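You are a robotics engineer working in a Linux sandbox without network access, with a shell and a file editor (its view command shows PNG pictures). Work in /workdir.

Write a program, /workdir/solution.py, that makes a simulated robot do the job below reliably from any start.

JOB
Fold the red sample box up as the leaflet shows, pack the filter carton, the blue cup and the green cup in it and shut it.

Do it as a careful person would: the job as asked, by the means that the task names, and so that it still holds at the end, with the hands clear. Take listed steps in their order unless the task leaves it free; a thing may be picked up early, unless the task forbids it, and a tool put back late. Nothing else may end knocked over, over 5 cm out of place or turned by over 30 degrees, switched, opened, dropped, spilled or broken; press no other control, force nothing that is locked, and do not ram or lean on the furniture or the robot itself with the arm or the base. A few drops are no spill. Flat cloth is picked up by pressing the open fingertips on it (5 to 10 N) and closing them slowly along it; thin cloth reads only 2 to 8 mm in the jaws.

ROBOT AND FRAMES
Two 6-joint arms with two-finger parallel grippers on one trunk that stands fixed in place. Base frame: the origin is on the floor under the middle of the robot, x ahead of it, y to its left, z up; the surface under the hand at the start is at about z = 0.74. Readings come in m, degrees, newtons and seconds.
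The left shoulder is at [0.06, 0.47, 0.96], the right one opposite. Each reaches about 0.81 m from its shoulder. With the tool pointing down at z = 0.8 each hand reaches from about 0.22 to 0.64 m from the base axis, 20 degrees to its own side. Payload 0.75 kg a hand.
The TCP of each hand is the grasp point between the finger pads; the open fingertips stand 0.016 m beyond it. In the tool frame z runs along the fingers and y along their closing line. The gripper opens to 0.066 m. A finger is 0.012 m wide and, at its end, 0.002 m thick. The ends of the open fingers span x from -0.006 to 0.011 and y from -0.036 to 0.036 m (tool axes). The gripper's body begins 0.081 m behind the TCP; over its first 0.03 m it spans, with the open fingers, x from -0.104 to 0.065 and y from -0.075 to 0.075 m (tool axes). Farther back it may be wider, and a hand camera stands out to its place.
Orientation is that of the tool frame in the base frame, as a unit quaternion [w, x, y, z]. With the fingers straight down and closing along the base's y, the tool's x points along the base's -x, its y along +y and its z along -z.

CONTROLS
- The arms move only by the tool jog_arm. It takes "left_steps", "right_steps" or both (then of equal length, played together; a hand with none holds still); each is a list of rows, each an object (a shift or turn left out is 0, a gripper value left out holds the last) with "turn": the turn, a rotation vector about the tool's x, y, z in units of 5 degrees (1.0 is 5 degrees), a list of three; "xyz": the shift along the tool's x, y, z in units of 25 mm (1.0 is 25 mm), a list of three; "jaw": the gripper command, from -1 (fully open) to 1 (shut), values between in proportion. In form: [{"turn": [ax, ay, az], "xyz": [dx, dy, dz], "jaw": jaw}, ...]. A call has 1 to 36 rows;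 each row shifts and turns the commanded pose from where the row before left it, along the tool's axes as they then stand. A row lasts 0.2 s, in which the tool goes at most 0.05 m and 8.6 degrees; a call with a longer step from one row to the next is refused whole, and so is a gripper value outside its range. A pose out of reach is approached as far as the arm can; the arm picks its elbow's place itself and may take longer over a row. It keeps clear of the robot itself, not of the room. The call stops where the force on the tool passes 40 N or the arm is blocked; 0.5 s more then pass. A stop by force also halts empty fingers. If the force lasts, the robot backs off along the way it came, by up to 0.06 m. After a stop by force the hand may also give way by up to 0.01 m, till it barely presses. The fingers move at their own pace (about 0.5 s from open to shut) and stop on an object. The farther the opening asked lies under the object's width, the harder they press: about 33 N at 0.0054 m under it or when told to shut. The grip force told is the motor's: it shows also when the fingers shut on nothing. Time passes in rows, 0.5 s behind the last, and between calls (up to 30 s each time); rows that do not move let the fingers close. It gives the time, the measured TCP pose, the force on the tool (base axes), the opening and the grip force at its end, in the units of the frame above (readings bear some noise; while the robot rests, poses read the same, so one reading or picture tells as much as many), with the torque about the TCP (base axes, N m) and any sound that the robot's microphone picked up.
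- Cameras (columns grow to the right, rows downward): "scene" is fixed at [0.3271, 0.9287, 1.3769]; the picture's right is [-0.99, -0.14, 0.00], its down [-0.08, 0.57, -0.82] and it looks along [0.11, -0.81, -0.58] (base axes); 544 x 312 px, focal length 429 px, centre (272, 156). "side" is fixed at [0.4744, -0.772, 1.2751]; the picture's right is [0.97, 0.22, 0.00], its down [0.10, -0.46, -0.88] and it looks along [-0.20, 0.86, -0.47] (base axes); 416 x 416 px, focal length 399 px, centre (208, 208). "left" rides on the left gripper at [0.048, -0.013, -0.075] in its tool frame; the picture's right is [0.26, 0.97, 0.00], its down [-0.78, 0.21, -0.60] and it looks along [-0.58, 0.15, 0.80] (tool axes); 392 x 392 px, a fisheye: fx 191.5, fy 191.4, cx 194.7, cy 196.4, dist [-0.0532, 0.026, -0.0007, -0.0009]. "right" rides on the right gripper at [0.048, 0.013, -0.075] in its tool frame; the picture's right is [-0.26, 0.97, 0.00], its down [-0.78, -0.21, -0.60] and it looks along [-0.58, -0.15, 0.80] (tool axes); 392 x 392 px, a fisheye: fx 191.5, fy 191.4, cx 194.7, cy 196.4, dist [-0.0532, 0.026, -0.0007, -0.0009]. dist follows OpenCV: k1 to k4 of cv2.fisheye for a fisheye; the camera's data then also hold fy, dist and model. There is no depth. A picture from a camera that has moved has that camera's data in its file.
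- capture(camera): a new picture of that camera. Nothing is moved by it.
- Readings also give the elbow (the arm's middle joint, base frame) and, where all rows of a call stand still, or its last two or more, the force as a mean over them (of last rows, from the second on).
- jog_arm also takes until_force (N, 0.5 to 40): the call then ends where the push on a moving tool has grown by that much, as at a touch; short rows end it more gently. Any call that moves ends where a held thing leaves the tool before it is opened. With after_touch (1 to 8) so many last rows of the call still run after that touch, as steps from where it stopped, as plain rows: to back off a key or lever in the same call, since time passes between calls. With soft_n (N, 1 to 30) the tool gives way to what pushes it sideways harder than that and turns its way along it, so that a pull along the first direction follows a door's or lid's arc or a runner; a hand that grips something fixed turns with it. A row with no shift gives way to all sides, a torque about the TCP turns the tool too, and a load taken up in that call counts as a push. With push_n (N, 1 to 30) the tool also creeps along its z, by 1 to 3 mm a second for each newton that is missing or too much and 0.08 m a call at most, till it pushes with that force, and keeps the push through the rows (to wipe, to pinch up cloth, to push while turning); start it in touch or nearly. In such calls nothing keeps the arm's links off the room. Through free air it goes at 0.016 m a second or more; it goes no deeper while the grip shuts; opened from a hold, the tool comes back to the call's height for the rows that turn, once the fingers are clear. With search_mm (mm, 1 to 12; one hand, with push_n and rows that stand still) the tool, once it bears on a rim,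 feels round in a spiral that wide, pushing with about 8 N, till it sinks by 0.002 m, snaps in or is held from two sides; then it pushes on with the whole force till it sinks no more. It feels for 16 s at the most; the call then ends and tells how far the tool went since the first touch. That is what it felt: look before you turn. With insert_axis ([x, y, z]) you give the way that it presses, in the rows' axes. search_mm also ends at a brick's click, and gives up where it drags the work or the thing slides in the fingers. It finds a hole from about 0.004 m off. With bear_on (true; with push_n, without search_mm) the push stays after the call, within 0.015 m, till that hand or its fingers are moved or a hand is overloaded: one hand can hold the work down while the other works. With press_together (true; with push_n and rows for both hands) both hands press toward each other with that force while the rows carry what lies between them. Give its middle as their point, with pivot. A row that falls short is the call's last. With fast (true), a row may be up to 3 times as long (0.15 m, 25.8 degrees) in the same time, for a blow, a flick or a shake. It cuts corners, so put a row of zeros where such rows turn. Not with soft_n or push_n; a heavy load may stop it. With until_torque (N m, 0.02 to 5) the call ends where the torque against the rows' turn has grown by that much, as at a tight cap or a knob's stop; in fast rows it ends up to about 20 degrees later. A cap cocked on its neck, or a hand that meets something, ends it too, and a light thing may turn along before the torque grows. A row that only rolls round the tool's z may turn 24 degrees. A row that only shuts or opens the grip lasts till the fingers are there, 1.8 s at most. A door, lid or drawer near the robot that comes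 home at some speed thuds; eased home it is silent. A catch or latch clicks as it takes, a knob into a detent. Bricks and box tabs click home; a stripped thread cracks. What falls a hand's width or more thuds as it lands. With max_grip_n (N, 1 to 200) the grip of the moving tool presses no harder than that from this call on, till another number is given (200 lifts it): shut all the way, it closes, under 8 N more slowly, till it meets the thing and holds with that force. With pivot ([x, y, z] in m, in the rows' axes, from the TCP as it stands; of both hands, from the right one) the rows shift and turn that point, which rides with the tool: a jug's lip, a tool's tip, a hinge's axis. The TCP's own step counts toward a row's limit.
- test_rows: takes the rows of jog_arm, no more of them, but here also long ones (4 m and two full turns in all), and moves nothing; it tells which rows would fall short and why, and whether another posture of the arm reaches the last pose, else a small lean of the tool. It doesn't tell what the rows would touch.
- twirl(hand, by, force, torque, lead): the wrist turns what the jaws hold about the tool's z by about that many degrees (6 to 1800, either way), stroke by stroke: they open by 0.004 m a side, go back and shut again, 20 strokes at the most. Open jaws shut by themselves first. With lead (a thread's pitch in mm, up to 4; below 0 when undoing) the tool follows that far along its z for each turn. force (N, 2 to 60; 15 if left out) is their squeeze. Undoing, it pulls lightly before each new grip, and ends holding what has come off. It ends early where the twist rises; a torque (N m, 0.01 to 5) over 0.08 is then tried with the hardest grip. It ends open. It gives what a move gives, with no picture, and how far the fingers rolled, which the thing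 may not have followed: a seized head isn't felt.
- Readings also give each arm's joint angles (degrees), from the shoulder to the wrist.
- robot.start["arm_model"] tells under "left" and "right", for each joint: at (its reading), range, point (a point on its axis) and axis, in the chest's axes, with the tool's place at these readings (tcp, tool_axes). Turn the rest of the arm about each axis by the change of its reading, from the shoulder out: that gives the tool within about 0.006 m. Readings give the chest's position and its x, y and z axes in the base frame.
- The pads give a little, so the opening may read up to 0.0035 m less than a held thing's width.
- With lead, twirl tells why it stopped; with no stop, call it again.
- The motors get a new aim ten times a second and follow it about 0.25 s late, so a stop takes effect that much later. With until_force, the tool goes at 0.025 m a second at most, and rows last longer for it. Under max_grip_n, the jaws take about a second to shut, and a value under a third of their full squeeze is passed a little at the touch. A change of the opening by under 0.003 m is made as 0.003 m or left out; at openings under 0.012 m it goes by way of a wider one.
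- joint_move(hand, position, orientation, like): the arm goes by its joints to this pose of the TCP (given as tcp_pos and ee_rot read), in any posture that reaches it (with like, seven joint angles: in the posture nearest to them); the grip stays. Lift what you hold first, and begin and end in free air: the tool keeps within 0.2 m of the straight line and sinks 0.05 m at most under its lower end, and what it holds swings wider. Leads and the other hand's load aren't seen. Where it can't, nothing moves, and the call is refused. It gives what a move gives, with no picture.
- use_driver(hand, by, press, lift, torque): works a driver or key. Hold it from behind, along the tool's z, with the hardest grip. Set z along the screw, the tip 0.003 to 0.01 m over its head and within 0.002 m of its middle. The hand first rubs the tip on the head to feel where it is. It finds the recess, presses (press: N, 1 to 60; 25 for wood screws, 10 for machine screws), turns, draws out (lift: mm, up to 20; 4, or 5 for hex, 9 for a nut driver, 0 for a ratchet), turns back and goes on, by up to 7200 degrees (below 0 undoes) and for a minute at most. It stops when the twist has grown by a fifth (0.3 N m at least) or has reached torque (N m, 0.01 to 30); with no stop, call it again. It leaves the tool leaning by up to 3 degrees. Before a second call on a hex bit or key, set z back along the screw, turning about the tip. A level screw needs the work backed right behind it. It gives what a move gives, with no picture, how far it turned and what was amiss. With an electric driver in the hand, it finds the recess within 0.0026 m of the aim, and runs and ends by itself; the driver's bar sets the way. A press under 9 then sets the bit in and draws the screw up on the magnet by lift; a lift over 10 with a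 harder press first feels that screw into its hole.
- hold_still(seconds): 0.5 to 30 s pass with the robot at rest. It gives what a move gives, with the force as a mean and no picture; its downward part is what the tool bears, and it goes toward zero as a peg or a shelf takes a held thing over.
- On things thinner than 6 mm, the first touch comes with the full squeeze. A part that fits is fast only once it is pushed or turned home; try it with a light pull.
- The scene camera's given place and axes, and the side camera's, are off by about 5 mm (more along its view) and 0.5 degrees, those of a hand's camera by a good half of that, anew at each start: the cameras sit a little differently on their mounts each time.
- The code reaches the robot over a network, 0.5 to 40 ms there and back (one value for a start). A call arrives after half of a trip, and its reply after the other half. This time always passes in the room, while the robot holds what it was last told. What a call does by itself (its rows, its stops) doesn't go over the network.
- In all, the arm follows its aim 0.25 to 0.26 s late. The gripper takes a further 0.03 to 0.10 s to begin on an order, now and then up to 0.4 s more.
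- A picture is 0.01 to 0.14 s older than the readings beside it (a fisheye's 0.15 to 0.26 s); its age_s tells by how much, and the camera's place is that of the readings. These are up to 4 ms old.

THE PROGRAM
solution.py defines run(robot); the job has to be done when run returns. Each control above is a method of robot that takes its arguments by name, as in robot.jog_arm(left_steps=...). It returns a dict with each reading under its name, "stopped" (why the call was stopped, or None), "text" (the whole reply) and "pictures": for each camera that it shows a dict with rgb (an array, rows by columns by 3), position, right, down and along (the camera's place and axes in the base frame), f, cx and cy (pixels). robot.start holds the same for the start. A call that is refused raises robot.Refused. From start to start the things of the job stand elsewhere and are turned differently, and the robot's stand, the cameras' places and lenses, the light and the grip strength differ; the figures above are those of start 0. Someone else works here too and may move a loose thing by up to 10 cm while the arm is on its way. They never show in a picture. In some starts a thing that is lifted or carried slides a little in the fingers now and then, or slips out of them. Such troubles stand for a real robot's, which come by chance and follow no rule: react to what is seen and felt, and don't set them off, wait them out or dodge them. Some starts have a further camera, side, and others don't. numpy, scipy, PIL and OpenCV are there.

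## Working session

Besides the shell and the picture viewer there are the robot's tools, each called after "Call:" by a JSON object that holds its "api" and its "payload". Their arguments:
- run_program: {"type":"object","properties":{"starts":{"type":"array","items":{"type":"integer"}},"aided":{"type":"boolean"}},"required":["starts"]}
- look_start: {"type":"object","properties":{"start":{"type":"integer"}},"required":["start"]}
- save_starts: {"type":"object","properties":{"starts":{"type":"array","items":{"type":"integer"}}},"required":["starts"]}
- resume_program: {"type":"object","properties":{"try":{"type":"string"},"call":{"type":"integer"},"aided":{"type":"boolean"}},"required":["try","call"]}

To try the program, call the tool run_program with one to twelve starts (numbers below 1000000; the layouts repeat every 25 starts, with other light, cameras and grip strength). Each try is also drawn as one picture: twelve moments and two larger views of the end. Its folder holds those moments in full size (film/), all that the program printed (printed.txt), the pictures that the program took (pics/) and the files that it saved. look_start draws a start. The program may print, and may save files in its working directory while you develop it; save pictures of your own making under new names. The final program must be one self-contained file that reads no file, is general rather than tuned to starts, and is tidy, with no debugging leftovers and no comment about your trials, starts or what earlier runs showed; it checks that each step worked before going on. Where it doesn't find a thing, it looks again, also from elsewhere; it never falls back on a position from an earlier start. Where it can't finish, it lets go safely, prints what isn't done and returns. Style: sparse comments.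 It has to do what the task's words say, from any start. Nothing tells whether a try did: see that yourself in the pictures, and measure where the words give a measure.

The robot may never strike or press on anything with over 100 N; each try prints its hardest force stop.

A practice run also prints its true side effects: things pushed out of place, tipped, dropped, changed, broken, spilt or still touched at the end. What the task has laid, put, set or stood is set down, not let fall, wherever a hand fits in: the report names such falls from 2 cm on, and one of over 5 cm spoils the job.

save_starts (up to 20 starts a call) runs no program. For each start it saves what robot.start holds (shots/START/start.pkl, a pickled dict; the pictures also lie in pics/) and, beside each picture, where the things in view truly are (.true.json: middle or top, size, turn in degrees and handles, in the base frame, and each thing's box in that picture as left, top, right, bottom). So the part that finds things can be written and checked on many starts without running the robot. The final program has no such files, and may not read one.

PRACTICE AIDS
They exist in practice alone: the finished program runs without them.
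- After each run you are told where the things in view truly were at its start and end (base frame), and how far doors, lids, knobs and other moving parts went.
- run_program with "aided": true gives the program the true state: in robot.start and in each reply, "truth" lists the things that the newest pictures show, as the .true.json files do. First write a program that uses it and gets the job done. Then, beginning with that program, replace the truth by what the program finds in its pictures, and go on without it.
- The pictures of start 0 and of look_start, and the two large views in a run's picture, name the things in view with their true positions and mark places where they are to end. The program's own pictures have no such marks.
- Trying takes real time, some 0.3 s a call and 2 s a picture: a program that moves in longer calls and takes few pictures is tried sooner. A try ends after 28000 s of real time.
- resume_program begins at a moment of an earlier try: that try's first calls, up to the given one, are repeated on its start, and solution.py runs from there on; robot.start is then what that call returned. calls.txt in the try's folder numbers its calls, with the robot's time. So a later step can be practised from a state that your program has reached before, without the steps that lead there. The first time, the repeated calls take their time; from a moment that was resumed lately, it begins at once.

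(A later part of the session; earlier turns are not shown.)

```bash
cd /workdir; for s in 1 5 0 4; do echo == $s; awk '/^STEP 10 /{f=1} /^STEP 11 /{f=0} f' runs/079_start$s/log.txt | grep -E " (roll|pinched|rock|eased|pressed|raised) |HEARD" | sed -E 's/ aim \[[^]]*\]//g; s/\.0([],])/\1/g; s/, /,/g; s/ r err \[[^]]*\] F \[[^]]*\] w 0.0//; s/ box .*//' | cut -c1-150; done
```

```text
== 1
[822] raised l err [-0.3,4.6,-3.3] F [-16,10,1] w 66.0 feL=89 feR=89 back=0 front=89 top=5 inner=4
[834] roll l err [-0.4,-0.5,-1.7] F [1,-1,5] w 49.9 feL=86 feR=87 front=48 top=1 inner=1
[837] roll l err [1.3,1.7,-0.1] F [0,-2,-7] w 49.8 front=72 top=2 inner=2
[840] roll l err [0.2,3.2,-3.9] F [-15,8,2] w 49.4 feL=93 feR=94 front=91 top=10 inner=8
[842] roll l err [-0.6,3.5,-3.8] F [-14,7,5] w 49.6 sL=82 feL=102 feR=106 sR=84 front=92 top=21 inner=13
[843] roll l err [0.8,3.6,-2.8] F [-13,6,6] w 49.9 top=38
[844] roll l err [1.1,3.4,-2.5] F [-13,9,7] w 49.7 top=57 inner=16
[846] roll l err [2.4,3.5,0.7] F [2,-1,12] w 50.2 sL=84 feR=104 top=56 inner=34
[846] roll l err [2.8,2.9,4.8] F [-14,9,13] w 49.8 feL=101 feR=102 top=50 inner=48
[848] roll l err [-1,0.8,-3.2] F [-12,9,5] w 47.0 sL=86 feL=94 feR=94 sR=86 front=91 top=63 inner=66
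[849] roll l err [-1,0.2,-1] F [-15,9,6] w 44.3 sL=88 feL=92 feR=92 sR=88 front=89 top=72 inner=69
[850] roll l err [-0.8,-0.1,-2.1] F [20,-9,-1] w 37.7 feL=90 feR=90 front=88 top=77 inner=73
[851] roll l err [-1.1,0.1,-1.6] F [23,-12,-3] w 33.0 top=78 inner=78
[852] roll l err [-0.8,0.2,-0.6] F [18,-10,-2] w 28.4 sL=88 sR=88 top=79 inner=82
[854] pinched l err [-4,0.2,-0.4] F [15,-9,0] w 8.2 front=90 top=69 inner=111
[855] rock l err [1.4,0.2,0.8] F [23,-13,-4] w 9.4 top=67 inner=113
[856] rock l err [-1.9,-0,1.2] F [-22,11,7] w 8.3 top=72 inner=108
[858] rock l err [-0.8,-0,0.1] F [20,-11,-4] w 9.1 top=69 inner=111
[859] rock l err [-2.2,0,0.7] F [-20,11,4] w 8.3 top=73 inner=107
[869] pressed l err [-1.3,0.7,0.5] F [-9,6,5] w 8.3 
HEARD click,click
[870] eased l err [-1.3,1.1,0.3] F [-2,2,3] w 14.3 sL=89 sR=89 top=82 inner=97
== 5
[752] raised l err [1.1,3.3,-1.2] F [-18,10,1] w 66.1 feL=89 front=89 top=5 inner=4 back=0 feR=90
[764] roll l err [-0.5,0.6,-0.3] F [1,-1,5] w 49.9 feL=87 front=48 top=1 inner=1 feR=87
[767] roll l err [0.6,-0.1,-0.4] F [1,-2,-8] w 49.9 front=71 top=2 inner=2
[770] roll l err [0.1,2.3,-3] F [-16,9,1] w 49.5 feL=92 front=91 top=9 inner=7 feR=94
[771] roll l err [0.5,2.5,-3.1] F [-17,9,3] w 49.5 feL=102 sR=84 front=92 top=20 inner=13 feR=110
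[773] roll l err [1.4,2.3,-1.3] F [-12,8,6] w 49.9 top=35
[774] roll l err [2,2.2,-1] F [-9,6,7] w 50.0 sL=82 feL=102 top=57 feR=107
[775] roll l err [4.1,2.3,2.7] F [5,-3,10] w 50.4 sL=84 front=91 top=62 inner=22 feR=101
[776] roll l err [2.9,2.4,0.1] F [-11,9,7] w 50.2 sL=88 feL=98 sR=88 front=90 top=79 inner=21 feR=97
[778] roll l err [-1.2,0.1,-2.7] F [-14,9,6] w 47.3 feL=94 front=91 top=80 inner=46 feR=94
[778] roll l err [-0,-1.4,-1.2] F [-15,10,5] w 44.5 feL=91 front=89 top=84 inner=56 feR=91
[779] roll l err [-0.1,-1.1,-1.9] F [21,-10,0] w 38.5 feL=89 front=88 top=82 inner=67 feR=89
[780] roll l err [0.2,-1,-0.9] F [24,-13,-3] w 32.9 inner=72
[782] roll l err [0.5,-1,-0.5] F [22,-12,-2] w 28.4 top=84 inner=75
[783] pinched l err [-3.2,-1.7,-1.1] F [9,-4,0] w 8.1 front=90 top=70 inner=111
[784] rock l err [1.8,-1.6,0] F [25,-15,-6] w 9.4 top=68 inner=112
[786] rock l err [-1.5,-1.8,0.4] F [-24,13,6] w 8.3 top=75 inner=105
[787] rock l err [-0.2,-1.8,-0.7] F [21,-14,-6] w 9.2 top=73 inner=107
[788] rock l err [-2.2,-1.7,-0] F [-22,12,4] w 8.3 top=76 inner=105
[799] pressed l err [-0.5,-1.4,-0.2] F [-11,6,3] w 8.3 
HEARD click,click
[800] eased l err [-0.5,-1.3,-0.3] F [-19,12,4] w 14.2 sL=89 sR=89 top=86 inner=93
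== 0
[736] raised l err [0.6,3.4,-1.7] F [-17,9,-0] w 66.0 back=0 feL=89 feR=89 front=88 top=5 inner=4
[748] roll l err [-2.1,-1.9,-1.5] F [-1,-0,3] w 49.8 feL=86 feR=86 front=48 top=1 inner=1
[751] roll l err [0.6,-0.5,1.1] F [-0,-1,-6] w 49.8 front=71 top=2 inner=2
[754] roll l err [-0.3,1.8,-2.8] F [-15,7,0] w 49.5 feL=92 sR=84 feR=95 front=91 top=8 inner=7
[756] roll l err [-2.1,1.7,-0.8] F [-22,12,9] w 48.8 feL=97 feR=108 front=92 top=14 inner=12
[757] roll l err [-1.6,1.8,3] F [-21,11,12] w 48.8 feL=92 feR=89 front=87 top=32 inner=13
[758] roll l err [2.7,1.9,1.1] F [-10,6,8] w 50.2 sL=80 feL=103 feR=97 front=91 top=53 inner=12
[760] roll l err [3.2,2.1,1] F [4,-2,7] w 50.2 sL=86 feL=100 sR=86 feR=94 front=87 top=76
[760] roll l err [1.3,2,-1.1] F [-11,7,6] w 50.2 sL=91 feL=94 sR=90 feR=89 front=85 top=94
[762] roll l err [2.8,-0.7,3.9] F [-9,5,9] w 46.9 sL=92 front=87 top=92 inner=26
[763] roll l err [0.7,-1.1,0.2] F [-14,9,5] w 43.6 sL=91 feL=90 front=88 inner=50
[764] roll l err [1.2,-0.4,0.4] F [20,-10,-1] w 38.6 feL=90 top=97 inner=52
[765] roll l err [1.8,0,1.6] F [23,-10,-2] w 33.7 front=89 top=97 inner=59
[766] roll l err [3.2,0.1,3.6] F [15,-7,-3] w 29.0 inner=62
[767] pinched l err [3,-0.2,4.4] F [14,-6,-0] w 20.5 sL=89 top=90 inner=72
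[768] rock l err [-1.6,-0.1,5.8] F [9,-5,4] w 10.6 sL=88 sR=88 front=90 top=70 inner=107
[770] rock l err [2.2,-0.1,6.3] F [-20,10,9] w 8.3 front=90 top=75 inner=105
[771] rock l err [3.9,-0.1,5.1] F [19,-10,-0] w 9.2 front=90 top=74
HEARD click,click
[772] rock l err [2.2,-0.1,5.5] F [-18,10,8] w 8.3 sL=89 sR=89 feR=90 front=90 top=81 inner=99
[790] pressed l err [3,-0.9,5.1] F [-4,2,8] w 8.3 
[792] eased l err [3.1,-1,4.6] F [12,-6,0] w 14.2 top=88 inner=91
== 4
[816] raised l err [1.4,5,-1.2] F [-16,9,0] w 66.0 feL=89 sR=84 front=89 feR=90 top=5 back=0 inner=4
[829] roll l err [-0.9,0,-1.2] F [-1,1,4] w 49.8 feL=87 front=48 feR=87 top=1 inner=1
[832] roll l err [2.4,0.6,1.5] F [2,-2,-6] w 49.6 front=71 top=2 inner=2
[834] roll l err [0.8,2.8,-1.1] F [-15,7,1] w 49.4 feL=92 front=91 feR=97 top=9 inner=7
[836] roll l err [-1.8,3.3,1.4] F [-23,12,10] w 48.4 feL=98 sR=84 front=92 feR=110 top=13 inner=10
[837] roll l err [0.7,3.4,0.8] F [-12,7,8] w 49.6 feL=88 front=82 feR=88 top=42 inner=14
[839] roll l err [3.2,3,1.3] F [-10,5,8] w 50.0 sL=79 feL=104 front=91 feR=96 top=53 inner=12
[840] roll l err [1.4,3.2,-0.4] F [3,-2,8] w 50.2 sL=87 feL=98 sR=87 front=84 feR=90 top=82 inner=13
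[841] roll l err [2.1,3.2,-0.3] F [-11,7,8] w 49.8 sL=91 feL=95 sR=90 front=85 feR=89 top=94 inner=12
[842] roll l err [3.8,0.1,6.6] F [-9,7,12] w 47.2 sL=92 front=86 top=92 inner=24
[843] roll l err [0.2,0.1,1.2] F [-14,7,6] w 43.8 sL=90 feL=90 front=88 top=97 inner=47
[844] roll l err [1.3,0.4,3.3] F [14,-6,3] w 38.4 inner=53
[845] roll l err [2,1,2.1] F [21,-9,-0] w 33.4 inner=61
[846] roll l err [3.9,1,4.4] F [22,-9,-0] w 29.2 
[847] pinched l err [-0.8,0.6,4.5] F [15,-7,4] w 8.4 sL=88 sR=88 front=90 top=71 inner=109
[848] rock l err [4.3,1,5.2] F [20,-9,0] w 9.4 
HEARD click,click
[850] rock l err [2.5,0.6,5.5] F [-18,10,10] w 8.4 feR=90 top=80 inner=100
[851] rock l err [3.5,0.8,4.1] F [14,-8,-0] w 9.4 
[852] rock l err [1.6,0.8,4.6] F [-19,10,10] w 8.4 
[868] pressed l err [2.5,0.1,4.3] F [-5,2,8] w 8.4 
[870] eased l err [1.2,0.8,0.5] F [-5,3,4] w 14.4 sL=89 sR=89 top=86 inner=93
```

```bash
cd /workdir; ./go 21
```

```text
(no output)
```

Call:
{"api": "run_program", "payload": {"starts": [43,31,33,34,36,37,38,44], "aided": true}}

```text
start 43: the program ran to its end; ended at 1223 s after 732 calls; force stops 0; side effects: none; picture: runs/081_start43/film.png
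truly, at the start (base frame, m): red sample box middle [0.366, -0.175, 0.741], turned -93.0 degrees; filter carton middle [0.568, 0.049, 0.755], turned 95.0 degrees; red sample box inside top [0.368, -0.175, 0.743], turned -93.0 degrees; blue cup middle [0.299, -0.4, 0.756], turned 51.0 degrees; green cup middle [0.56, -0.389, 0.754], turned -72.0 degrees; red sample box left front ear middle [0.282, -0.055, 0.741], turned to -0.0 degrees (shut 90.0, open 0.0); red sample box left side middle [0.372, -0.059, 0.741], turned to 0.0 degrees (shut 90.0, open 0.0); red sample box right back ear middle [0.448, -0.295, 0.741], turned to 0.0 degrees (shut 90.0, open 0.0); red sample box right side middle [0.36, -0.291, 0.741], turned to 0.0 degrees (shut 90.0, open 0.0); red sample box front wall middle [0.277, -0.171, 0.741], turned to -0.0 degrees (shut 90.0, open 0.0); red sample box wall top middle [0.25, -0.17, 0.741], turned to -0.0 degrees (shut 90.0, open 0.0); red sample box inner wall middle [0.222, -0.168, 0.741], turned to -0.0 degrees (shut 90.0, open 0.0); red sample box left back ear middle [0.46, -0.064, 0.741], turned to 0.0 degrees (shut 90.0, open 0.0); red sample box right lid wing middle [0.536, -0.289, 0.741], turned to 0.0 degrees (shut 90.0, open 0.0); red sample box right front ear middle [0.27, -0.287, 0.741], turned to -0.0 degrees (shut 90.0, open 0.0); red sample box back wall middle [0.455, -0.18, 0.741], turned to -0.0 degrees (shut 90.0, open 0.0)
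truly, at the end (base frame, m): red sample box middle [0.398, -0.051, 0.741], turned -125.0 degrees; filter carton middle [0.432, -0.022, 0.758], turned -34.0 degrees; red sample box inside top [0.4, -0.052, 0.743], turned -125.0 degrees; blue cup middle [0.387, -0.05, 0.759], turned 95.0 degrees; green cup middle [0.378, -0.104, 0.757], turned -19.0 degrees; red sample box right lid wing middle [0.352, -0.126, 0.773], turned to 87.8 degrees (shut 90.0, open 0.0); red sample box right side middle [0.346, -0.127, 0.766], turned to 89.4 degrees (shut 90.0, open 0.0); red sample box right back ear middle [0.412, -0.139, 0.766], turned to 89.4 degrees (shut 90.0, open 0.0); red sample box right front ear middle [0.312, -0.068, 0.766], turned to 89.6 degrees (shut 90.0, open 0.0); red sample box lid middle [0.404, -0.055, 0.791], turned to 92.2 degrees (shut 90.0, open 0.0); red sample box back wall middle [0.452, -0.088, 0.766], turned to 87.4 degrees (shut 90.0, open 0.0); red sample box wall top middle [0.348, -0.017, 0.791], turned to 87.1 degrees (shut 90.0, open 0.0); red sample box lid flap middle [0.355, -0.022, 0.771], turned to 87.4 degrees (shut 90.0, open 0.0); red sample box inner wall middle [0.351, -0.019, 0.767], turned to 92.0 degrees (shut 90.0, open 0.0); red sample box left front ear middle [0.383, 0.035, 0.766], turned to 89.6 degrees (shut 90.0, open 0.0); red sample box front wall middle [0.345, -0.015, 0.766], turned to 89.4 degrees (shut 90.0, open 0.0)
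truly, parts that move: red sample box left front ear turns from 90 (shut) to 0 (open) degrees: -0 at the start, -8.1 to 147 on the way, 89.6 at the end; red sample box left side turns from 90 (shut) to 0 (open) degrees: 0 at the start, 0 to 138.5 on the way, 89.4 at the end; red sample box right back ear turns from 90 (shut) to 0 (open) degrees: 0 at the start, -13.4 to 146.3 on the way, 89.4 at the end; red sample box right side turns from 90 (shut) to 0 (open) degrees: 0 at the start, -0.1 to 141 on the way, 89.4 at the end; red sample box front wall turns from 90 (shut) to 0 (open) degrees: -0 at the start, -0 to 92.6 on the way, 89.4 at the end; red sample box wall top turns from 90 (shut) to 0 (open) degrees: -0 at the start, -0.1 to 97.6 on the way, 87.1 at the end; red sample box inner wall turns from 90 (shut) to 0 (open) degrees: -0 at the start, -0 to 109.8 on the way, 92 at the end; red sample box left back ear turns from 90 (shut) to 0 (open) degrees: 0 at the start, -8.1 to 143.1 on the way, 89.4 at the end

start 31: the program ran to its end; ended at 1458 s after 908 calls; force stops 0; side effects: none; picture: runs/081_start31/film.png
truly, at the start (base frame, m): red sample box middle [0.328, -0.009, 0.741], turned -84.0 degrees; filter carton middle [0.422, 0.2, 0.755], turned 144.0 degrees; red sample box inside top [0.329, -0.009, 0.743], turned -84.0 degrees; blue cup middle [0.359, -0.197, 0.756], turned 110.0 degrees; green cup middle [0.5, -0.237, 0.754], turned 164.0 degrees; red sample box left side middle [0.315, 0.107, 0.741], turned to 0.0 degrees (shut 90.0, open 0.0); red sample box left back ear middle [0.403, 0.116, 0.741], turned to 0.0 degrees (shut 90.0, open 0.0); red sample box left front ear middle [0.226, 0.097, 0.741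], turned to -0.0 degrees (shut 90.0, open 0.0); red sample box back wall middle [0.416, 0.001, 0.741], turned to -0.0 degrees (shut 90.0, open 0.0); red sample box front wall middle [0.239, -0.018, 0.741], turned to -0.0 degrees (shut 90.0, open 0.0); red sample box left lid wing middle [0.49, 0.115, 0.741], turned to 0.0 degrees (shut 90.0, open 0.0); red sample box wall top middle [0.212, -0.021, 0.741], turned to -0.0 degrees (shut 90.0, open 0.0); red sample box lid middle [0.499, 0.01, 0.741], turned to -0.0 degrees (shut 90.0, open 0.0); red sample box inner wall middle [0.184, -0.024, 0.741], turned to -0.0 degrees (shut 90.0, open 0.0); red sample box right side middle [0.34, -0.124, 0.741], turned to 0.0 degrees (shut 90.0, open 0.0); red sample box right front ear middle [0.251, -0.134, 0.741], turned to -0.0 degrees (shut 90.0, open 0.0)
truly, at the end (base frame, m): red sample box middle [0.394, -0.055, 0.741], turned -128.0 degrees; filter carton middle [0.43, -0.025, 0.758], turned 141.0 degrees; red sample box inside top [0.395, -0.056, 0.743], turned -128.0 degrees; blue cup middle [0.383, -0.048, 0.759], turned 127.0 degrees; green cup middle [0.368, -0.102, 0.757], turned -163.0 degrees; red sample box right lid wing middle [0.342, -0.126, 0.773], turned to 87.7 degrees (shut 90.0, open 0.0); red sample box right side middle [0.336, -0.126, 0.766], turned to 89.2 degrees (shut 90.0, open 0.0); red sample box right back ear middle [0.401, -0.143, 0.766], turned to 89.4 degrees (shut 90.0, open 0.0); red sample box right front ear middle [0.307, -0.066, 0.766], turned to 89.6 degrees (shut 90.0, open 0.0); red sample box lid middle [0.399, -0.059, 0.791], turned to 92.3 degrees (shut 90.0, open 0.0); red sample box back wall middle [0.445, -0.095, 0.766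], turned to 87.4 degrees (shut 90.0, open 0.0); red sample box wall top middle [0.346, -0.017, 0.791], turned to 84.4 degrees (shut 90.0, open 0.0); red sample box lid flap middle [0.352, -0.022, 0.771], turned to 87.3 degrees (shut 90.0, open 0.0); red sample box inner wall middle [0.349, -0.019, 0.767], turned to 94.7 degrees (shut 90.0, open 0.0); red sample box left front ear middle [0.385, 0.032, 0.766], turned to 89.6 degrees (shut 90.0, open 0.0); red sample box front wall middle [0.343, -0.015, 0.766], turned to 89.4 degrees (shut 90.0, open 0.0)
truly, parts that move: red sample box left side turns from 90 (shut) to 0 (open) degrees: 0 at the start, 0 to 138.5 on the way, 89.2 at the end; red sample box left back ear turns from 90 (shut) to 0 (open) degrees: 0 at the start, -8.2 to 144.9 on the way, 89.4 at the end; red sample box left front ear turns from 90 (shut) to 0 (open) degrees: -0 at the start, -8.2 to 145.7 on the way, 89.6 at the end; red sample box back wall turns from 90 (shut) to 0 (open) degrees: -0 at the start, -0.5 to 90.5 on the way, 87.4 at the end; red sample box front wall turns from 90 (shut) to 0 (open) degrees: -0 at the start, -0 to 92.3 on the way, 89.4 at the end; red sample box left lid wing turns from 90 (shut) to 0 (open) degrees: 0 at the start, 0 to 143.7 on the way, 87.7 at the end; red sample box wall top turns from 90 (shut) to 0 (open) degrees: -0 at the start, -0.1 to 87.6 on the way, 84.4 at the end; red sample box lid turns from 90 (shut) to 0 (open) degrees: -0 at the start, -0.2 to 92.3 on the way, 92.3 at the end

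start 33: the program ran to its end; ended at 1499 s after 856 calls; force stops 0; side effects: none; picture: runs/081_start33/film.png
truly, at the start (base frame, m): red sample box middle [0.328, -0.089, 0.741], turned -95.0 degrees; filter carton middle [0.333, 0.151, 0.755], turned -65.0 degrees; red sample box inside top [0.329, -0.089, 0.743], turned -95.0 degrees; blue cup middle [0.324, -0.28, 0.756], turned 107.0 degrees; green cup middle [0.378, -0.363, 0.754], turned -174.0 degrees; red sample box left side middle [0.337, 0.027, 0.741], turned to 0.0 degrees (shut 90.0, open 0.0); red sample box left back ear middle [0.425, 0.02, 0.741], turned to 0.0 degrees (shut 90.0, open 0.0); red sample box left front ear middle [0.247, 0.034, 0.741], turned to -0.0 degrees (shut 90.0, open 0.0); red sample box back wall middle [0.416, -0.096, 0.741], turned to -0.0 degrees (shut 90.0, open 0.0); red sample box front wall middle [0.239, -0.082, 0.741], turned to -0.0 degrees (shut 90.0, open 0.0); red sample box left lid wing middle [0.511, 0.002, 0.741], turned to 0.0 degrees (shut 90.0, open 0.0); red sample box wall top middle [0.211, -0.079, 0.741], turned to -0.0 degrees (shut 90.0, open 0.0); red sample box lid middle [0.5, -0.102, 0.741], turned to -0.0 degrees (shut 90.0, open 0.0); red sample box inner wall middle [0.184, -0.077, 0.741], turned to -0.0 degrees (shut 90.0, open 0.0); red sample box right side middle [0.319, -0.204, 0.741], turned to 0.0 degrees (shut 90.0, open 0.0); red sample box right back ear middle [0.407, -0.211, 0.741], turned to 0.0 degrees (shut 90.0, open 0.0)
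truly, at the end (base frame, m): red sample box middle [0.299, 0.029, 0.779], turned -161.0 degrees; filter carton middle [0.335, 0.301, 0.755], turned 0.0 degrees; red sample box inside top [0.299, 0.027, 0.78], turned -161.0 degrees; blue cup middle [0.406, -0.509, 0.756], turned 77.0 degrees; green cup middle [0.322, -0.489, 0.754], turned 168.0 degrees; red sample box right lid wing middle [0.267, -0.154, 0.76], turned to 86.5 degrees (shut 90.0, open 0.0); red sample box lid flap middle [0.375, -0.198, 0.742], turned to 0.1 degrees (shut 90.0, open 0.0); red sample box front wall middle [0.287, 0.064, 0.837], turned to 89.4 degrees (shut 90.0, open 0.0); red sample box inner wall middle [0.289, 0.058, 0.834], turned to 90.7 degrees (shut 90.0, open 0.0); red sample box wall top middle [0.292, 0.048, 0.855], turned to 88.4 degrees (shut 90.0, open 0.0); red sample box lid middle [0.35, -0.123, 0.742], turned to -0.3 degrees (shut 90.0, open 0.0); red sample box right back ear middle [0.258, -0.054, 0.762], turned to 86.1 degrees (shut 90.0, open 0.0); red sample box left side middle [0.39, 0.044, 0.799], turned to 89.2 degrees (shut 90.0, open 0.0); red sample box right side middle [0.216, -0.014, 0.799], turned to 89.2 degrees (shut 90.0, open 0.0); red sample box back wall middle [0.323, -0.044, 0.742], turned to 36.5 degrees (shut 90.0, open 0.0); red sample box left lid wing middle [0.45, -0.092, 0.742], turned to 1.4 degrees (shut 90.0, open 0.0)
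truly, parts that move: red sample box left side turns from 90 (shut) to 0 (open) degrees: 0 at the start, 0 to 141.6 on the way, 89.2 at the end; red sample box left back ear turns from 90 (shut) to 0 (open) degrees: 0 at the start, -14.7 to 144.2 on the way, 84.7 at the end; red sample box left front ear turns from 90 (shut) to 0 (open) degrees: -0 at the start, -14.8 to 146.2 on the way, 89.6 at the end; red sample box back wall turns from 90 (shut) to 0 (open) degrees: -0 at the start, -1.1 to 82.6 on the way, 36.5 at the end; red sample box front wall turns from 90 (shut) to 0 (open) degrees: -0 at the start, -0.1 to 91.1 on the way, 89.4 at the end; red sample box left lid wing turns from 90 (shut) to 0 (open) degrees: 0 at the start, -0.3 to 1.4 on the way, 1.4 at the end; red sample box wall top turns from 90 (shut) to 0 (open) degrees: -0 at the start, -0.1 to 97.6 on the way, 88.4 at the end; red sample box lid turns from 90 (shut) to 0 (open) degrees: -0 at the start, -0.7 to 10 on the way, -0.3 at the end

start 34: the program ran to its end; ended at 1571 s after 905 calls; force stops 3, the hardest at 40 N; side effects: none; picture: runs/081_start34/film.png
truly, at the start (base frame, m): red sample box middle [0.351, -0.117, 0.741], turned -85.0 degrees; filter carton middle [0.356, 0.235, 0.755], turned 58.0 degrees; red sample box inside top [0.353, -0.117, 0.743], turned -85.0 degrees; blue cup middle [0.556, -0.301, 0.756], turned -119.0 degrees; green cup middle [0.346, -0.327, 0.754], turned -68.0 degrees; red sample box right side middle [0.361, -0.233, 0.741], turned to 0.0 degrees (shut 90.0, open 0.0); red sample box right back ear middle [0.449, -0.225, 0.741], turned to 0.0 degrees (shut 90.0, open 0.0); red sample box left front ear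 middle [0.252, -0.009, 0.741], turned to -0.0 degrees (shut 90.0, open 0.0); red sample box right front ear middle [0.272, -0.241, 0.741], turned to -0.0 degrees (shut 90.0, open 0.0); red sample box left side middle [0.341, -0.001, 0.741], turned to 0.0 degrees (shut 90.0, open 0.0); red sample box right lid wing middle [0.535, -0.207, 0.741], turned to 0.0 degrees (shut 90.0, open 0.0); red sample box left back ear middle [0.429, 0.006, 0.741], turned to 0.0 degrees (shut 90.0, open 0.0); red sample box back wall middle [0.44, -0.109, 0.741], turned to -0.0 degrees (shut 90.0, open 0.0); red sample box front wall middle [0.263, -0.125, 0.741], turned to -0.0 degrees (shut 90.0, open 0.0); red sample box wall top middle [0.235, -0.127, 0.741], turned to -0.0 degrees (shut 90.0, open 0.0); red sample box inner wall middle [0.208, -0.13, 0.741], turned to -0.0 degrees (shut 90.0, open 0.0)
truly, at the end (base frame, m): red sample box middle [0.387, -0.06, 0.741], turned -127.0 degrees; filter carton middle [0.425, -0.026, 0.758], turned 144.0 degrees; red sample box inside top [0.389, -0.061, 0.743], turned -127.0 degrees; blue cup middle [0.377, -0.054, 0.759], turned -76.0 degrees; green cup middle [0.362, -0.111, 0.757], turned -40.0 degrees; red sample box right lid wing middle [0.338, -0.132, 0.775], turned to 87.7 degrees (shut 90.0, open 0.0); red sample box right side middle [0.332, -0.133, 0.766], turned to 89.3 degrees (shut 90.0, open 0.0); red sample box right back ear middle [0.398, -0.148, 0.766], turned to 89.4 degrees (shut 90.0, open 0.0); red sample box right front ear middle [0.301, -0.073, 0.766], turned to 89.6 degrees (shut 90.0, open 0.0); red sample box lid middle [0.393, -0.064, 0.793], turned to 90.2 degrees (shut 90.0, open 0.0); red sample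 box back wall middle [0.439, -0.099, 0.766], turned to 87.2 degrees (shut 90.0, open 0.0); red sample box wall top middle [0.338, -0.023, 0.791], turned to 86.9 degrees (shut 90.0, open 0.0); red sample box lid flap middle [0.345, -0.028, 0.776], turned to 89.0 degrees (shut 90.0, open 0.0); red sample box inner wall middle [0.341, -0.026, 0.767], turned to 92.2 degrees (shut 90.0, open 0.0); red sample box left front ear middle [0.376, 0.027, 0.766], turned to 89.6 degrees (shut 90.0, open 0.0); red sample box front wall middle [0.336, -0.021, 0.766], turned to 89.4 degrees (shut 90.0, open 0.0)
truly, parts that move: red sample box right side turns from 90 (shut) to 0 (open) degrees: 0 at the start, 0 to 142.3 on the way, 89.3 at the end; red sample box right back ear turns from 90 (shut) to 0 (open) degrees: 0 at the start, -17.2 to 145.4 on the way, 89.4 at the end; red sample box left front ear turns from 90 (shut) to 0 (open) degrees: -0 at the start, -12.7 to 145.8 on the way, 89.6 at the end; red sample box right front ear turns from 90 (shut) to 0 (open) degrees: -0 at the start, -17.2 to 146.3 on the way, 89.6 at the end; red sample box left side turns from 90 (shut) to 0 (open) degrees: 0 at the start, -0.1 to 140.7 on the way, 89.3 at the end; red sample box right lid wing turns from 90 (shut) to 0 (open) degrees: 0 at the start, 0 to 145.3 on the way, 87.7 at the end; red sample box left back ear turns from 90 (shut) to 0 (open) degrees: 0 at the start, -12.7 to 144.7 on the way, 89.4 at the end; red sample box back wall turns from 90 (shut) to 0 (open) degrees: -0 at the start, -0.5 to 90.5 on the way, 87.2 at the end

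start 36: the program ran to its end; ended at 1270 s after 811 calls; force stops 0; side effects: none; picture: runs/081_start36/film.png
truly, at the start (base frame, m): red sample box middle [0.35, -0.018, 0.741], turned -94.0 degrees; filter carton middle [0.524, 0.239, 0.755], turned -31.0 degrees; red sample box inside top [0.351, -0.018, 0.743], turned -94.0 degrees; blue cup middle [0.42, -0.37, 0.756], turned -25.0 degrees; green cup middle [0.538, -0.251, 0.754], turned 62.0 degrees; red sample box right back ear middle [0.43, -0.139, 0.741], turned to 0.0 degrees (shut 90.0, open 0.0); red sample box right side middle [0.342, -0.134, 0.741], turned to 0.0 degrees (shut 90.0, open 0.0); red sample box right lid wing middle [0.518, -0.134, 0.741], turned to 0.0 degrees (shut 90.0, open 0.0); red sample box left front ear middle [0.267, 0.103, 0.741], turned to -0.0 degrees (shut 90.0, open 0.0); red sample box right front ear middle [0.253, -0.128, 0.741], turned to -0.0 degrees (shut 90.0, open 0.0); red sample box left side middle [0.357, 0.098, 0.741], turned to 0.0 degrees (shut 90.0, open 0.0); red sample box front wall middle [0.261, -0.012, 0.741], turned to -0.0 degrees (shut 90.0, open 0.0); red sample box wall top middle [0.233, -0.011, 0.741], turned to -0.0 degrees (shut 90.0, open 0.0); red sample box inner wall middle [0.206, -0.009, 0.741], turned to -0.0 degrees (shut 90.0, open 0.0); red sample box back wall middle [0.438, -0.024, 0.741], turned to -0.0 degrees (shut 90.0, open 0.0); red sample box lid middle [0.522, -0.029, 0.741], turned to -0.0 degrees (shut 90.0, open 0.0)
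truly, at the end (base frame, m): red sample box right side middle [0.343, -0.124, 0.766], turned to 89.4 degrees (shut 90.0, open 0.0); red sample box lid middle [0.401, -0.053, 0.788], turned to 92.2 degrees (shut 90.0, open 0.0); red sample box back wall middle [0.449, -0.088, 0.766], turned to 90.3 degrees (shut 90.0, open 0.0); red sample box wall top middle [0.348, -0.014, 0.791], turned to 87.6 degrees (shut 90.0, open 0.0); red sample box inner wall middle [0.351, -0.017, 0.767], turned to 91.5 degrees (shut 90.0, open 0.0); red sample box front wall middle [0.346, -0.012, 0.766], turned to 89.4 degrees (shut 90.0, open 0.0); red sample box left side middle [0.452, 0.024, 0.766], turned to 89.4 degrees (shut 90.0, open 0.0)
truly, parts that move: red sample box right back ear turns from 90 (shut) to 0 (open) degrees: 0 at the start, -13.5 to 146.1 on the way, 89.8 at the end; red sample box right side turns from 90 (shut) to 0 (open) degrees: 0 at the start, 0 to 141.1 on the way, 89.4 at the end; red sample box right lid wing turns from 90 (shut) to 0 (open) degrees: 0 at the start, 0 to 145.1 on the way, 87.8 at the end; red sample box left front ear turns from 90 (shut) to 0 (open) degrees: -0 at the start, -13.1 to 145.7 on the way, 89.6 at the end; red sample box right front ear turns from 90 (shut) to 0 (open) degrees: -0 at the start, -13.6 to 146.4 on the way, 89.6 at the end; red sample box left side turns from 90 (shut) to 0 (open) degrees: 0 at the start, 0 to 140.9 on the way, 89.4 at the end; red sample box front wall turns from 90 (shut) to 0 (open) degrees: -0 at the start, -0 to 91.9 on the way, 89.4 at the end; red sample box wall top turns from 90 (shut) to 0 (open) degrees: -0 at the start, -0.1 to 97.6 on the way, 87.6 at the end

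start 37: the program ran to its end; ended at 1283 s after 780 calls; force stops 1, the hardest at 40 N; side effects: none; picture: runs/081_start37/film.png
truly, at the start (base frame, m): red sample box middle [0.273, -0.142, 0.741], turned -73.0 degrees; filter carton middle [0.328, 0.147, 0.755], turned -89.0 degrees; red sample box inside top [0.274, -0.141, 0.743], turned -73.0 degrees; blue cup middle [0.498, -0.306, 0.756], turned -31.0 degrees; green cup middle [0.382, -0.339, 0.754], turned 172.0 degrees; red sample box left back ear middle [0.324, -0.005, 0.741], turned to 0.0 degrees (shut 90.0, open 0.0); red sample box left side middle [0.239, -0.03, 0.741], turned to 0.0 degrees (shut 90.0, open 0.0); red sample box left lid wing middle [0.41, 0.009, 0.741], turned to 0.0 degrees (shut 90.0, open 0.0); red sample box back wall middle [0.358, -0.116, 0.741], turned to -0.0 degrees (shut 90.0, open 0.0); red sample box left front ear middle [0.153, -0.056, 0.741], turned to -0.0 degrees (shut 90.0, open 0.0); red sample box lid middle [0.438, -0.092, 0.741], turned to -0.0 degrees (shut 90.0, open 0.0); red sample box front wall middle [0.188, -0.167, 0.741], turned to -0.0 degrees (shut 90.0, open 0.0); red sample box wall top middle [0.161, -0.175, 0.741], turned to -0.0 degrees (shut 90.0, open 0.0); red sample box lid flap middle [0.513, -0.07, 0.741], turned to 0.0 degrees (shut 90.0, open 0.0); red sample box inner wall middle [0.135, -0.183, 0.741], turned to -0.0 degrees (shut 90.0, open 0.0); red sample box right back ear middle [0.39, -0.227, 0.741], turned to 0.0 degrees (shut 90.0, open 0.0)
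truly, at the end (base frame, m): red sample box middle [0.393, -0.057, 0.741], turned -126.0 degrees; filter carton middle [0.429, -0.025, 0.758], turned -36.0 degrees; red sample box inside top [0.395, -0.058, 0.743], turned -126.0 degrees; blue cup middle [0.385, -0.052, 0.759], turned 12.0 degrees; green cup middle [0.37, -0.106, 0.757], turned -157.0 degrees; red sample box right lid wing middle [0.346, -0.131, 0.772], turned to 87.8 degrees (shut 90.0, open 0.0); red sample box right side middle [0.34, -0.131, 0.766], turned to 89.5 degrees (shut 90.0, open 0.0); red sample box right back ear middle [0.406, -0.144, 0.766], turned to 89.4 degrees (shut 90.0, open 0.0); red sample box right front ear middle [0.308, -0.072, 0.766], turned to 89.6 degrees (shut 90.0, open 0.0); red sample box lid middle [0.399, -0.061, 0.79], turned to 92.8 degrees (shut 90.0, open 0.0); red sample box back wall middle [0.446, -0.095, 0.766], turned to 87.4 degrees (shut 90.0, open 0.0); red sample box wall top middle [0.344, -0.021, 0.791], turned to 87.7 degrees (shut 90.0, open 0.0); red sample box lid flap middle [0.351, -0.026, 0.77], turned to 86.8 degrees (shut 90.0, open 0.0); red sample box inner wall middle [0.347, -0.023, 0.767], turned to 91.4 degrees (shut 90.0, open 0.0); red sample box front wall middle [0.341, -0.019, 0.766], turned to 89.4 degrees (shut 90.0, open 0.0); red sample box left back ear middle [0.48, -0.04, 0.766], turned to 89.4 degrees (shut 90.0, open 0.0)
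truly, parts that move: red sample box left back ear turns from 90 (shut) to 0 (open) degrees: 0 at the start, -20 to 145.5 on the way, 89.4 at the end; red sample box left side turns from 90 (shut) to 0 (open) degrees: 0 at the start, 0 to 143.3 on the way, 89.5 at the end; red sample box left lid wing turns from 90 (shut) to 0 (open) degrees: 0 at the start, 0 to 143.7 on the way, 87.8 at the end; red sample box back wall turns from 90 (shut) to 0 (open) degrees: -0 at the start, -0.6 to 90.5 on the way, 87.4 at the end; red sample box left front ear turns from 90 (shut) to 0 (open) degrees: -0 at the start, -20 to 145.7 on the way, 89.6 at the end; red sample box lid turns from 90 (shut) to 0 (open) degrees: -0 at the start, -0.2 to 92.8 on the way, 92.8 at the end; red sample box front wall turns from 90 (shut) to 0 (open) degrees: -0 at the start, -0 to 91.1 on the way, 89.4 at the end; red sample box wall top turns from 90 (shut) to 0 (open) degrees: -0 at the start, -0.1 to 97.5 on the way, 87.7 at the end

start 38: the program ran to its end; ended at 1186 s after 718 calls; force stops 0; side effects: none; picture: runs/081_start38/film.png
truly, at the start (base frame, m): red sample box middle [0.293, -0.046, 0.741], turned -93.0 degrees; filter carton middle [0.366, 0.231, 0.755], turned -150.0 degrees; red sample box inside top [0.295, -0.046, 0.743], turned -93.0 degrees; blue cup middle [0.408, -0.249, 0.756], turned -79.0 degrees; green cup middle [0.336, -0.307, 0.754], turned 94.0 degrees; red sample box right back ear middle [0.375, -0.167, 0.741], turned to 0.0 degrees (shut 90.0, open 0.0); red sample box left side middle [0.3, 0.07, 0.741], turned to 0.0 degrees (shut 90.0, open 0.0); red sample box right lid wing middle [0.462, -0.161, 0.741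], turned to 0.0 degrees (shut 90.0, open 0.0); red sample box left front ear middle [0.21, 0.075, 0.741], turned to -0.0 degrees (shut 90.0, open 0.0); red sample box left back ear middle [0.388, 0.065, 0.741], turned to 0.0 degrees (shut 90.0, open 0.0); red sample box front wall middle [0.204, -0.041, 0.741], turned to -0.0 degrees (shut 90.0, open 0.0); red sample box right side middle [0.286, -0.162, 0.741], turned to 0.0 degrees (shut 90.0, open 0.0); red sample box back wall middle [0.382, -0.051, 0.741], turned to -0.0 degrees (shut 90.0, open 0.0); red sample box wall top middle [0.177, -0.039, 0.741], turned to -0.0 degrees (shut 90.0, open 0.0); red sample box inner wall middle [0.149, -0.037, 0.741], turned to -0.0 degrees (shut 90.0, open 0.0); red sample box left lid wing middle [0.474, 0.049, 0.741], turned to 0.0 degrees (shut 90.0, open 0.0)
truly, at the end (base frame, m): red sample box middle [0.391, -0.053, 0.741], turned -127.0 degrees; filter carton middle [0.429, -0.024, 0.758], turned 143.0 degrees; red sample box inside top [0.392, -0.054, 0.743], turned -127.0 degrees; blue cup middle [0.382, -0.05, 0.759], turned -47.0 degrees; green cup middle [0.368, -0.105, 0.757], turned 114.0 degrees; red sample box right lid wing middle [0.342, -0.126, 0.772], turned to 87.8 degrees (shut 90.0, open 0.0); red sample box right side middle [0.336, -0.126, 0.766], turned to 89.6 degrees (shut 90.0, open 0.0); red sample box right back ear middle [0.401, -0.141, 0.766], turned to 89.4 degrees (shut 90.0, open 0.0); red sample box right front ear middle [0.305, -0.066, 0.766], turned to 89.6 degrees (shut 90.0, open 0.0); red sample box lid middle [0.397, -0.057, 0.79], turned to 93.2 degrees (shut 90.0, open 0.0); red sample box back wall middle [0.443, -0.092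, 0.766], turned to 87.4 degrees (shut 90.0, open 0.0); red sample box wall top middle [0.343, -0.016, 0.791], turned to 76.2 degrees (shut 90.0, open 0.0); red sample box lid flap middle [0.349, -0.021, 0.769], turned to 86.5 degrees (shut 90.0, open 0.0); red sample box inner wall middle [0.346, -0.018, 0.768], turned to 102.8 degrees (shut 90.0, open 0.0); red sample box left front ear middle [0.38, 0.033, 0.766], turned to 89.6 degrees (shut 90.0, open 0.0); red sample box front wall middle [0.34, -0.014, 0.766], turned to 89.6 degrees (shut 90.0, open 0.0)
truly, parts that move: red sample box right back ear turns from 90 (shut) to 0 (open) degrees: 0 at the start, -14.8 to 145.9 on the way, 89.4 at the end; red sample box left side turns from 90 (shut) to 0 (open) degrees: 0 at the start, 0 to 142.3 on the way, 89.6 at the end; red sample box right lid wing turns from 90 (shut) to 0 (open) degrees: 0 at the start, 0 to 144.5 on the way, 87.8 at the end; red sample box left front ear turns from 90 (shut) to 0 (open) degrees: -0 at the start, -17.3 to 146 on the way, 89.6 at the end; red sample box left back ear turns from 90 (shut) to 0 (open) degrees: 0 at the start, -17.3 to 145.6 on the way, 89.4 at the end; red sample box front wall turns from 90 (shut) to 0 (open) degrees: -0 at the start, -0 to 91.9 on the way, 89.6 at the end; red sample box right side turns from 90 (shut) to 0 (open) degrees: 0 at the start, 0 to 141.7 on the way, 89.6 at the end; red sample box back wall turns from 90 (shut) to 0 (open) degrees: -0 at the start, -0.7 to 90.5 on the way, 87.4 at the end

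start 44: the program ran to its end; ended at 1293 s after 823 calls; force stops 0; side effects: none; picture: runs/081_start44/film.png
truly, at the start (base frame, m): red sample box middle [0.318, -0.126, 0.741], turned -85.0 degrees; filter carton middle [0.31, 0.127, 0.755], turned 139.0 degrees; red sample box inside top [0.32, -0.126, 0.743], turned -85.0 degrees; blue cup middle [0.265, -0.326, 0.756], turned -129.0 degrees; green cup middle [0.383, -0.316, 0.754], turned -175.0 degrees; red sample box left side middle [0.309, -0.01, 0.741], turned to 0.0 degrees (shut 90.0, open 0.0); red sample box left front ear middle [0.219, -0.018, 0.741], turned to -0.0 degrees (shut 90.0, open 0.0); red sample box left back ear middle [0.397, -0.004, 0.741], turned to 0.0 degrees (shut 90.0, open 0.0); red sample box front wall middle [0.229, -0.133, 0.741], turned to -0.0 degrees (shut 90.0, open 0.0); red sample box wall top middle [0.202, -0.135, 0.741], turned to -0.0 degrees (shut 90.0, open 0.0); red sample box back wall middle [0.406, -0.119, 0.741], turned to -0.0 degrees (shut 90.0, open 0.0); red sample box inner wall middle [0.174, -0.138, 0.741], turned to -0.0 degrees (shut 90.0, open 0.0); red sample box right back ear middle [0.415, -0.235, 0.741], turned to 0.0 degrees (shut 90.0, open 0.0); red sample box right side middle [0.327, -0.242, 0.741], turned to 0.0 degrees (shut 90.0, open 0.0); red sample box left lid wing middle [0.484, -0.008, 0.741], turned to 0.0 degrees (shut 90.0, open 0.0); red sample box right front ear middle [0.237, -0.249, 0.741], turned to -0.0 degrees (shut 90.0, open 0.0)
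truly, at the end (base frame, m): red sample box right lid wing middle [0.343, -0.13, 0.773], turned to 87.7 degrees (shut 90.0, open 0.0); red sample box right side middle [0.337, -0.131, 0.766], turned to 89.4 degrees (shut 90.0, open 0.0); red sample box right back ear middle [0.403, -0.145, 0.766], turned to 89.4 degrees (shut 90.0, open 0.0); red sample box lid middle [0.398, -0.062, 0.791], turned to 91.8 degrees (shut 90.0, open 0.0); red sample box back wall middle [0.444, -0.096, 0.766], turned to 87.3 degrees (shut 90.0, open 0.0); red sample box wall top middle [0.343, -0.021, 0.791], turned to 88.1 degrees (shut 90.0, open 0.0); box leaflet middle [0.605, 0.265, 0.873], turned -95.0 degrees; red sample box lid flap middle [0.35, -0.026, 0.772], turned to 87.7 degrees (shut 90.0, open 0.0); red sample box inner wall middle [0.346, -0.023, 0.767], turned to 91.1 degrees (shut 90.0, open 0.0); red sample box front wall middle [0.34, -0.019, 0.766], turned to 89.4 degrees (shut 90.0, open 0.0); red sample box left side middle [0.447, 0.016, 0.766], turned to 89.4 degrees (shut 90.0, open 0.0)
truly, parts that move: red sample box left side turns from 90 (shut) to 0 (open) degrees: 0 at the start, 0 to 140.8 on the way, 89.4 at the end; red sample box left front ear turns from 90 (shut) to 0 (open) degrees: -0 at the start, -13 to 146.5 on the way, 89.6 at the end; red sample box left back ear turns from 90 (shut) to 0 (open) degrees: 0 at the start, -13 to 145.2 on the way, 89.6 at the end; red sample box front wall turns from 90 (shut) to 0 (open) degrees: -0 at the start, -0 to 91.2 on the way, 89.4 at the end; red sample box wall top turns from 90 (shut) to 0 (open) degrees: -0 at the start, -0.1 to 97.5 on the way, 88.1 at the end; red sample box back wall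 turns from 90 (shut) to 0 (open) degrees: -0 at the start, -0.8 to 90.5 on the way, 87.3 at the end; red sample box inner wall turns from 90 (shut) to 0 (open) degrees: -0 at the start, -0 to 104.6 on the way, 91.1 at the end; red sample box right back ear turns from 90 (shut) to 0 (open) degrees: 0 at the start, -19.2 to 145.6 on the way, 89.4 at the end
```

```bash
cd /workdir; for s in 43 31 33 34 36 37 38 44; do echo == $s; grep -E "SHORT|TROUBLE|NOT DONE|LOST|File|END|STEP|TIGHT" runs/081_start$s/log.txt | awk '/^STEP/{s=$2; next} {print "S" s, $0}' | cut -c1-130; done
```

```text
== 43
S21 TIGHT right -3.1
S21 END 732 1222.9 real 864
== 31
S4 TROUBLE the side slipped off the fingertip
S21 TIGHT right -4.6
S21 END 908 1458.4 real 1009
== 33
S8 SHORT 407 ['fold_ear', 'press', 'move'] [('left', "row 4: the arm would meet the robot's body; short by 0.004 m and 0.0 degrees
S8 TROUBLE a hand does not reach
S13 TROUBLE the jaws missed the card
S13 [1105] LOST inspect err [57.3, -10.8, -7.3] back=35(36) wL=3(1)
S13 [1146] LOST inspect err [57.3, -10.8, -7.3] back=35(36) wL=3(1)
S13 TROUBLE the box is not to be seen
S13 [1188] LOST inspect err [57.3, -10.8, -7.3] back=35(36) wL=3(1)
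S13 [1228] LOST inspect err [57.3, -10.8, -7.3] back=35(36) wL=3(1)
S13 TROUBLE the box is not to be seen
S13 [1269] LOST inspect err [57.3, -10.8, -7.3] back=35(36) wL=3(1)
S13 [1311] LOST inspect err [57.3, -10.8, -7.3] back=35(36) wL=3(1)
S13 TROUBLE the box is not to be seen
S13 [1352] LOST inspect err [57.3, -10.8, -7.3] back=35(36) wL=3(1)
S13 [1391] LOST inspect err [57.3, -10.8, -7.3] back=35(36) wL=3(1)
S13 TROUBLE the box is not to be seen
S13 [1433] LOST inspect err [57.3, -10.8, -7.3] back=35(36) wL=3(1)
S13 [1473] LOST inspect err [57.3, -10.8, -7.3] back=35(36) wL=3(1)
S13 TROUBLE the box is not to be seen
S13 File "solution.py", line 1876, in test File "solution.py", line 1843, in work File "solution.py", line 1752, in ensure raise F
S13 END 856 1499.2 real 1182
== 34
S5 TROUBLE stopped in row 2 (right hand): the force on the tool passed its limit at 40 N (the readings are from after the stop); t
S10 TROUBLE stopped in row 1 (right hand): the force on the tool passed its limit at 40 N (the readings are from after the stop); 
S21 TROUBLE stopped in row 5 (left hand): the force on the tool passed its limit at 40 N (the readings are from after the stop); t
S21 END 905 1571.3 real 1120
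== 36
S21 END 811 1269.7 real 941
== 37
S5 TROUBLE stopped in row 1 (right hand): the force on the tool passed its limit at 40 N (the readings are from after the stop); t
S21 END 780 1282.9 real 924
== 38
S21 TIGHT right -3.2
S21 END 718 1186.1 real 848
== 44
S21 TIGHT left -4.8
S21 TIGHT right -2.1
S21 END 823 1292.6 real 948
```

```bash
cd /workdir; cat > S <<'E'
#!/bin/bash
# ./S run_dir step [regex] : the log of one step
awk -v s=$2 '/^STEP /{f=($2==s)} f' runs/$1/log.txt | grep -v '^align' | grep -E "${3:-.}" | sed -E 's/ aim \[[^]]*\]//g; s/\.0([],])/\1/g; s/np.float64//g; s/, /,/g' | cut -c1-${W:-170}
E
chmod +x S; ./S 081_start33 12; ./S 081_start33 13 | head -30
```

```text
STEP 12 fold the wings
[1008] look slide d=2 err [1.7,0.3,0.1]
choice right [60,1,55] 30
[1014] look clamp d=1 err [1.4,1.7,-1.1] back=40(39) wR=-1(1)
[1019] clamped r err [0.1,0.1,-0.3] F [2,3,0] w 1.6 wR=-0 box [-2,0,1]
[1026] over r err [2.2,-1.6,-1.1] F [1,-17,2] w 1.6 beL=86 back=52 lid=3 wR=145 box [-2,1,1]
[1045] look fold_wing d=3 err [3,-1.8,0.1] back=37(39) wR=87(87)
[1045] done beL=86 back=39 lid=0 wR=87 box [-1,3,-0]
MARK 13 669
STEP 13 fold the wings
[1060] look slide d=1 err [2.2,0.7,-0.3]
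choice right [70,-1,55] 25.1
[1072] look clamp d=2 err [1.2,-0.7,-0.3] back=35(39) wL=3(0)
[1081] clamped r err [8.8,4.1,-0.1] F [6,-10,7] w 0.0 back=34 lid=-1 box [0,2,1]
TROUBLE the jaws missed the card
[1105] LOST inspect err [57.3,-10.8,-7.3] back=35(36) wL=3(1)
[1146] LOST inspect err [57.3,-10.8,-7.3] back=35(36) wL=3(1)
TROUBLE the box is not to be seen
[1188] LOST inspect err [57.3,-10.8,-7.3] back=35(36) wL=3(1)
[1228] LOST inspect err [57.3,-10.8,-7.3] back=35(36) wL=3(1)
TROUBLE the box is not to be seen
[1269] LOST inspect err [57.3,-10.8,-7.3] back=35(36) wL=3(1)
[1311] LOST inspect err [57.3,-10.8,-7.3] back=35(36) wL=3(1)
TROUBLE the box is not to be seen
[1352] LOST inspect err [57.3,-10.8,-7.3] back=35(36) wL=3(1)
[1391] LOST inspect err [57.3,-10.8,-7.3] back=35(36) wL=3(1)
TROUBLE the box is not to be seen
[1433] LOST inspect err [57.3,-10.8,-7.3] back=35(36) wL=3(1)
[1473] LOST inspect err [57.3,-10.8,-7.3] back=35(36) wL=3(1)
TROUBLE the box is not to be seen
File "solution.py",line 1876,in test File "solution.py",line 1843,in work File "solution.py",line 1752,in ensure raise Failed(reason) <run_path>.Failed: the box is not to
END 856 1499.2 real 1182
```

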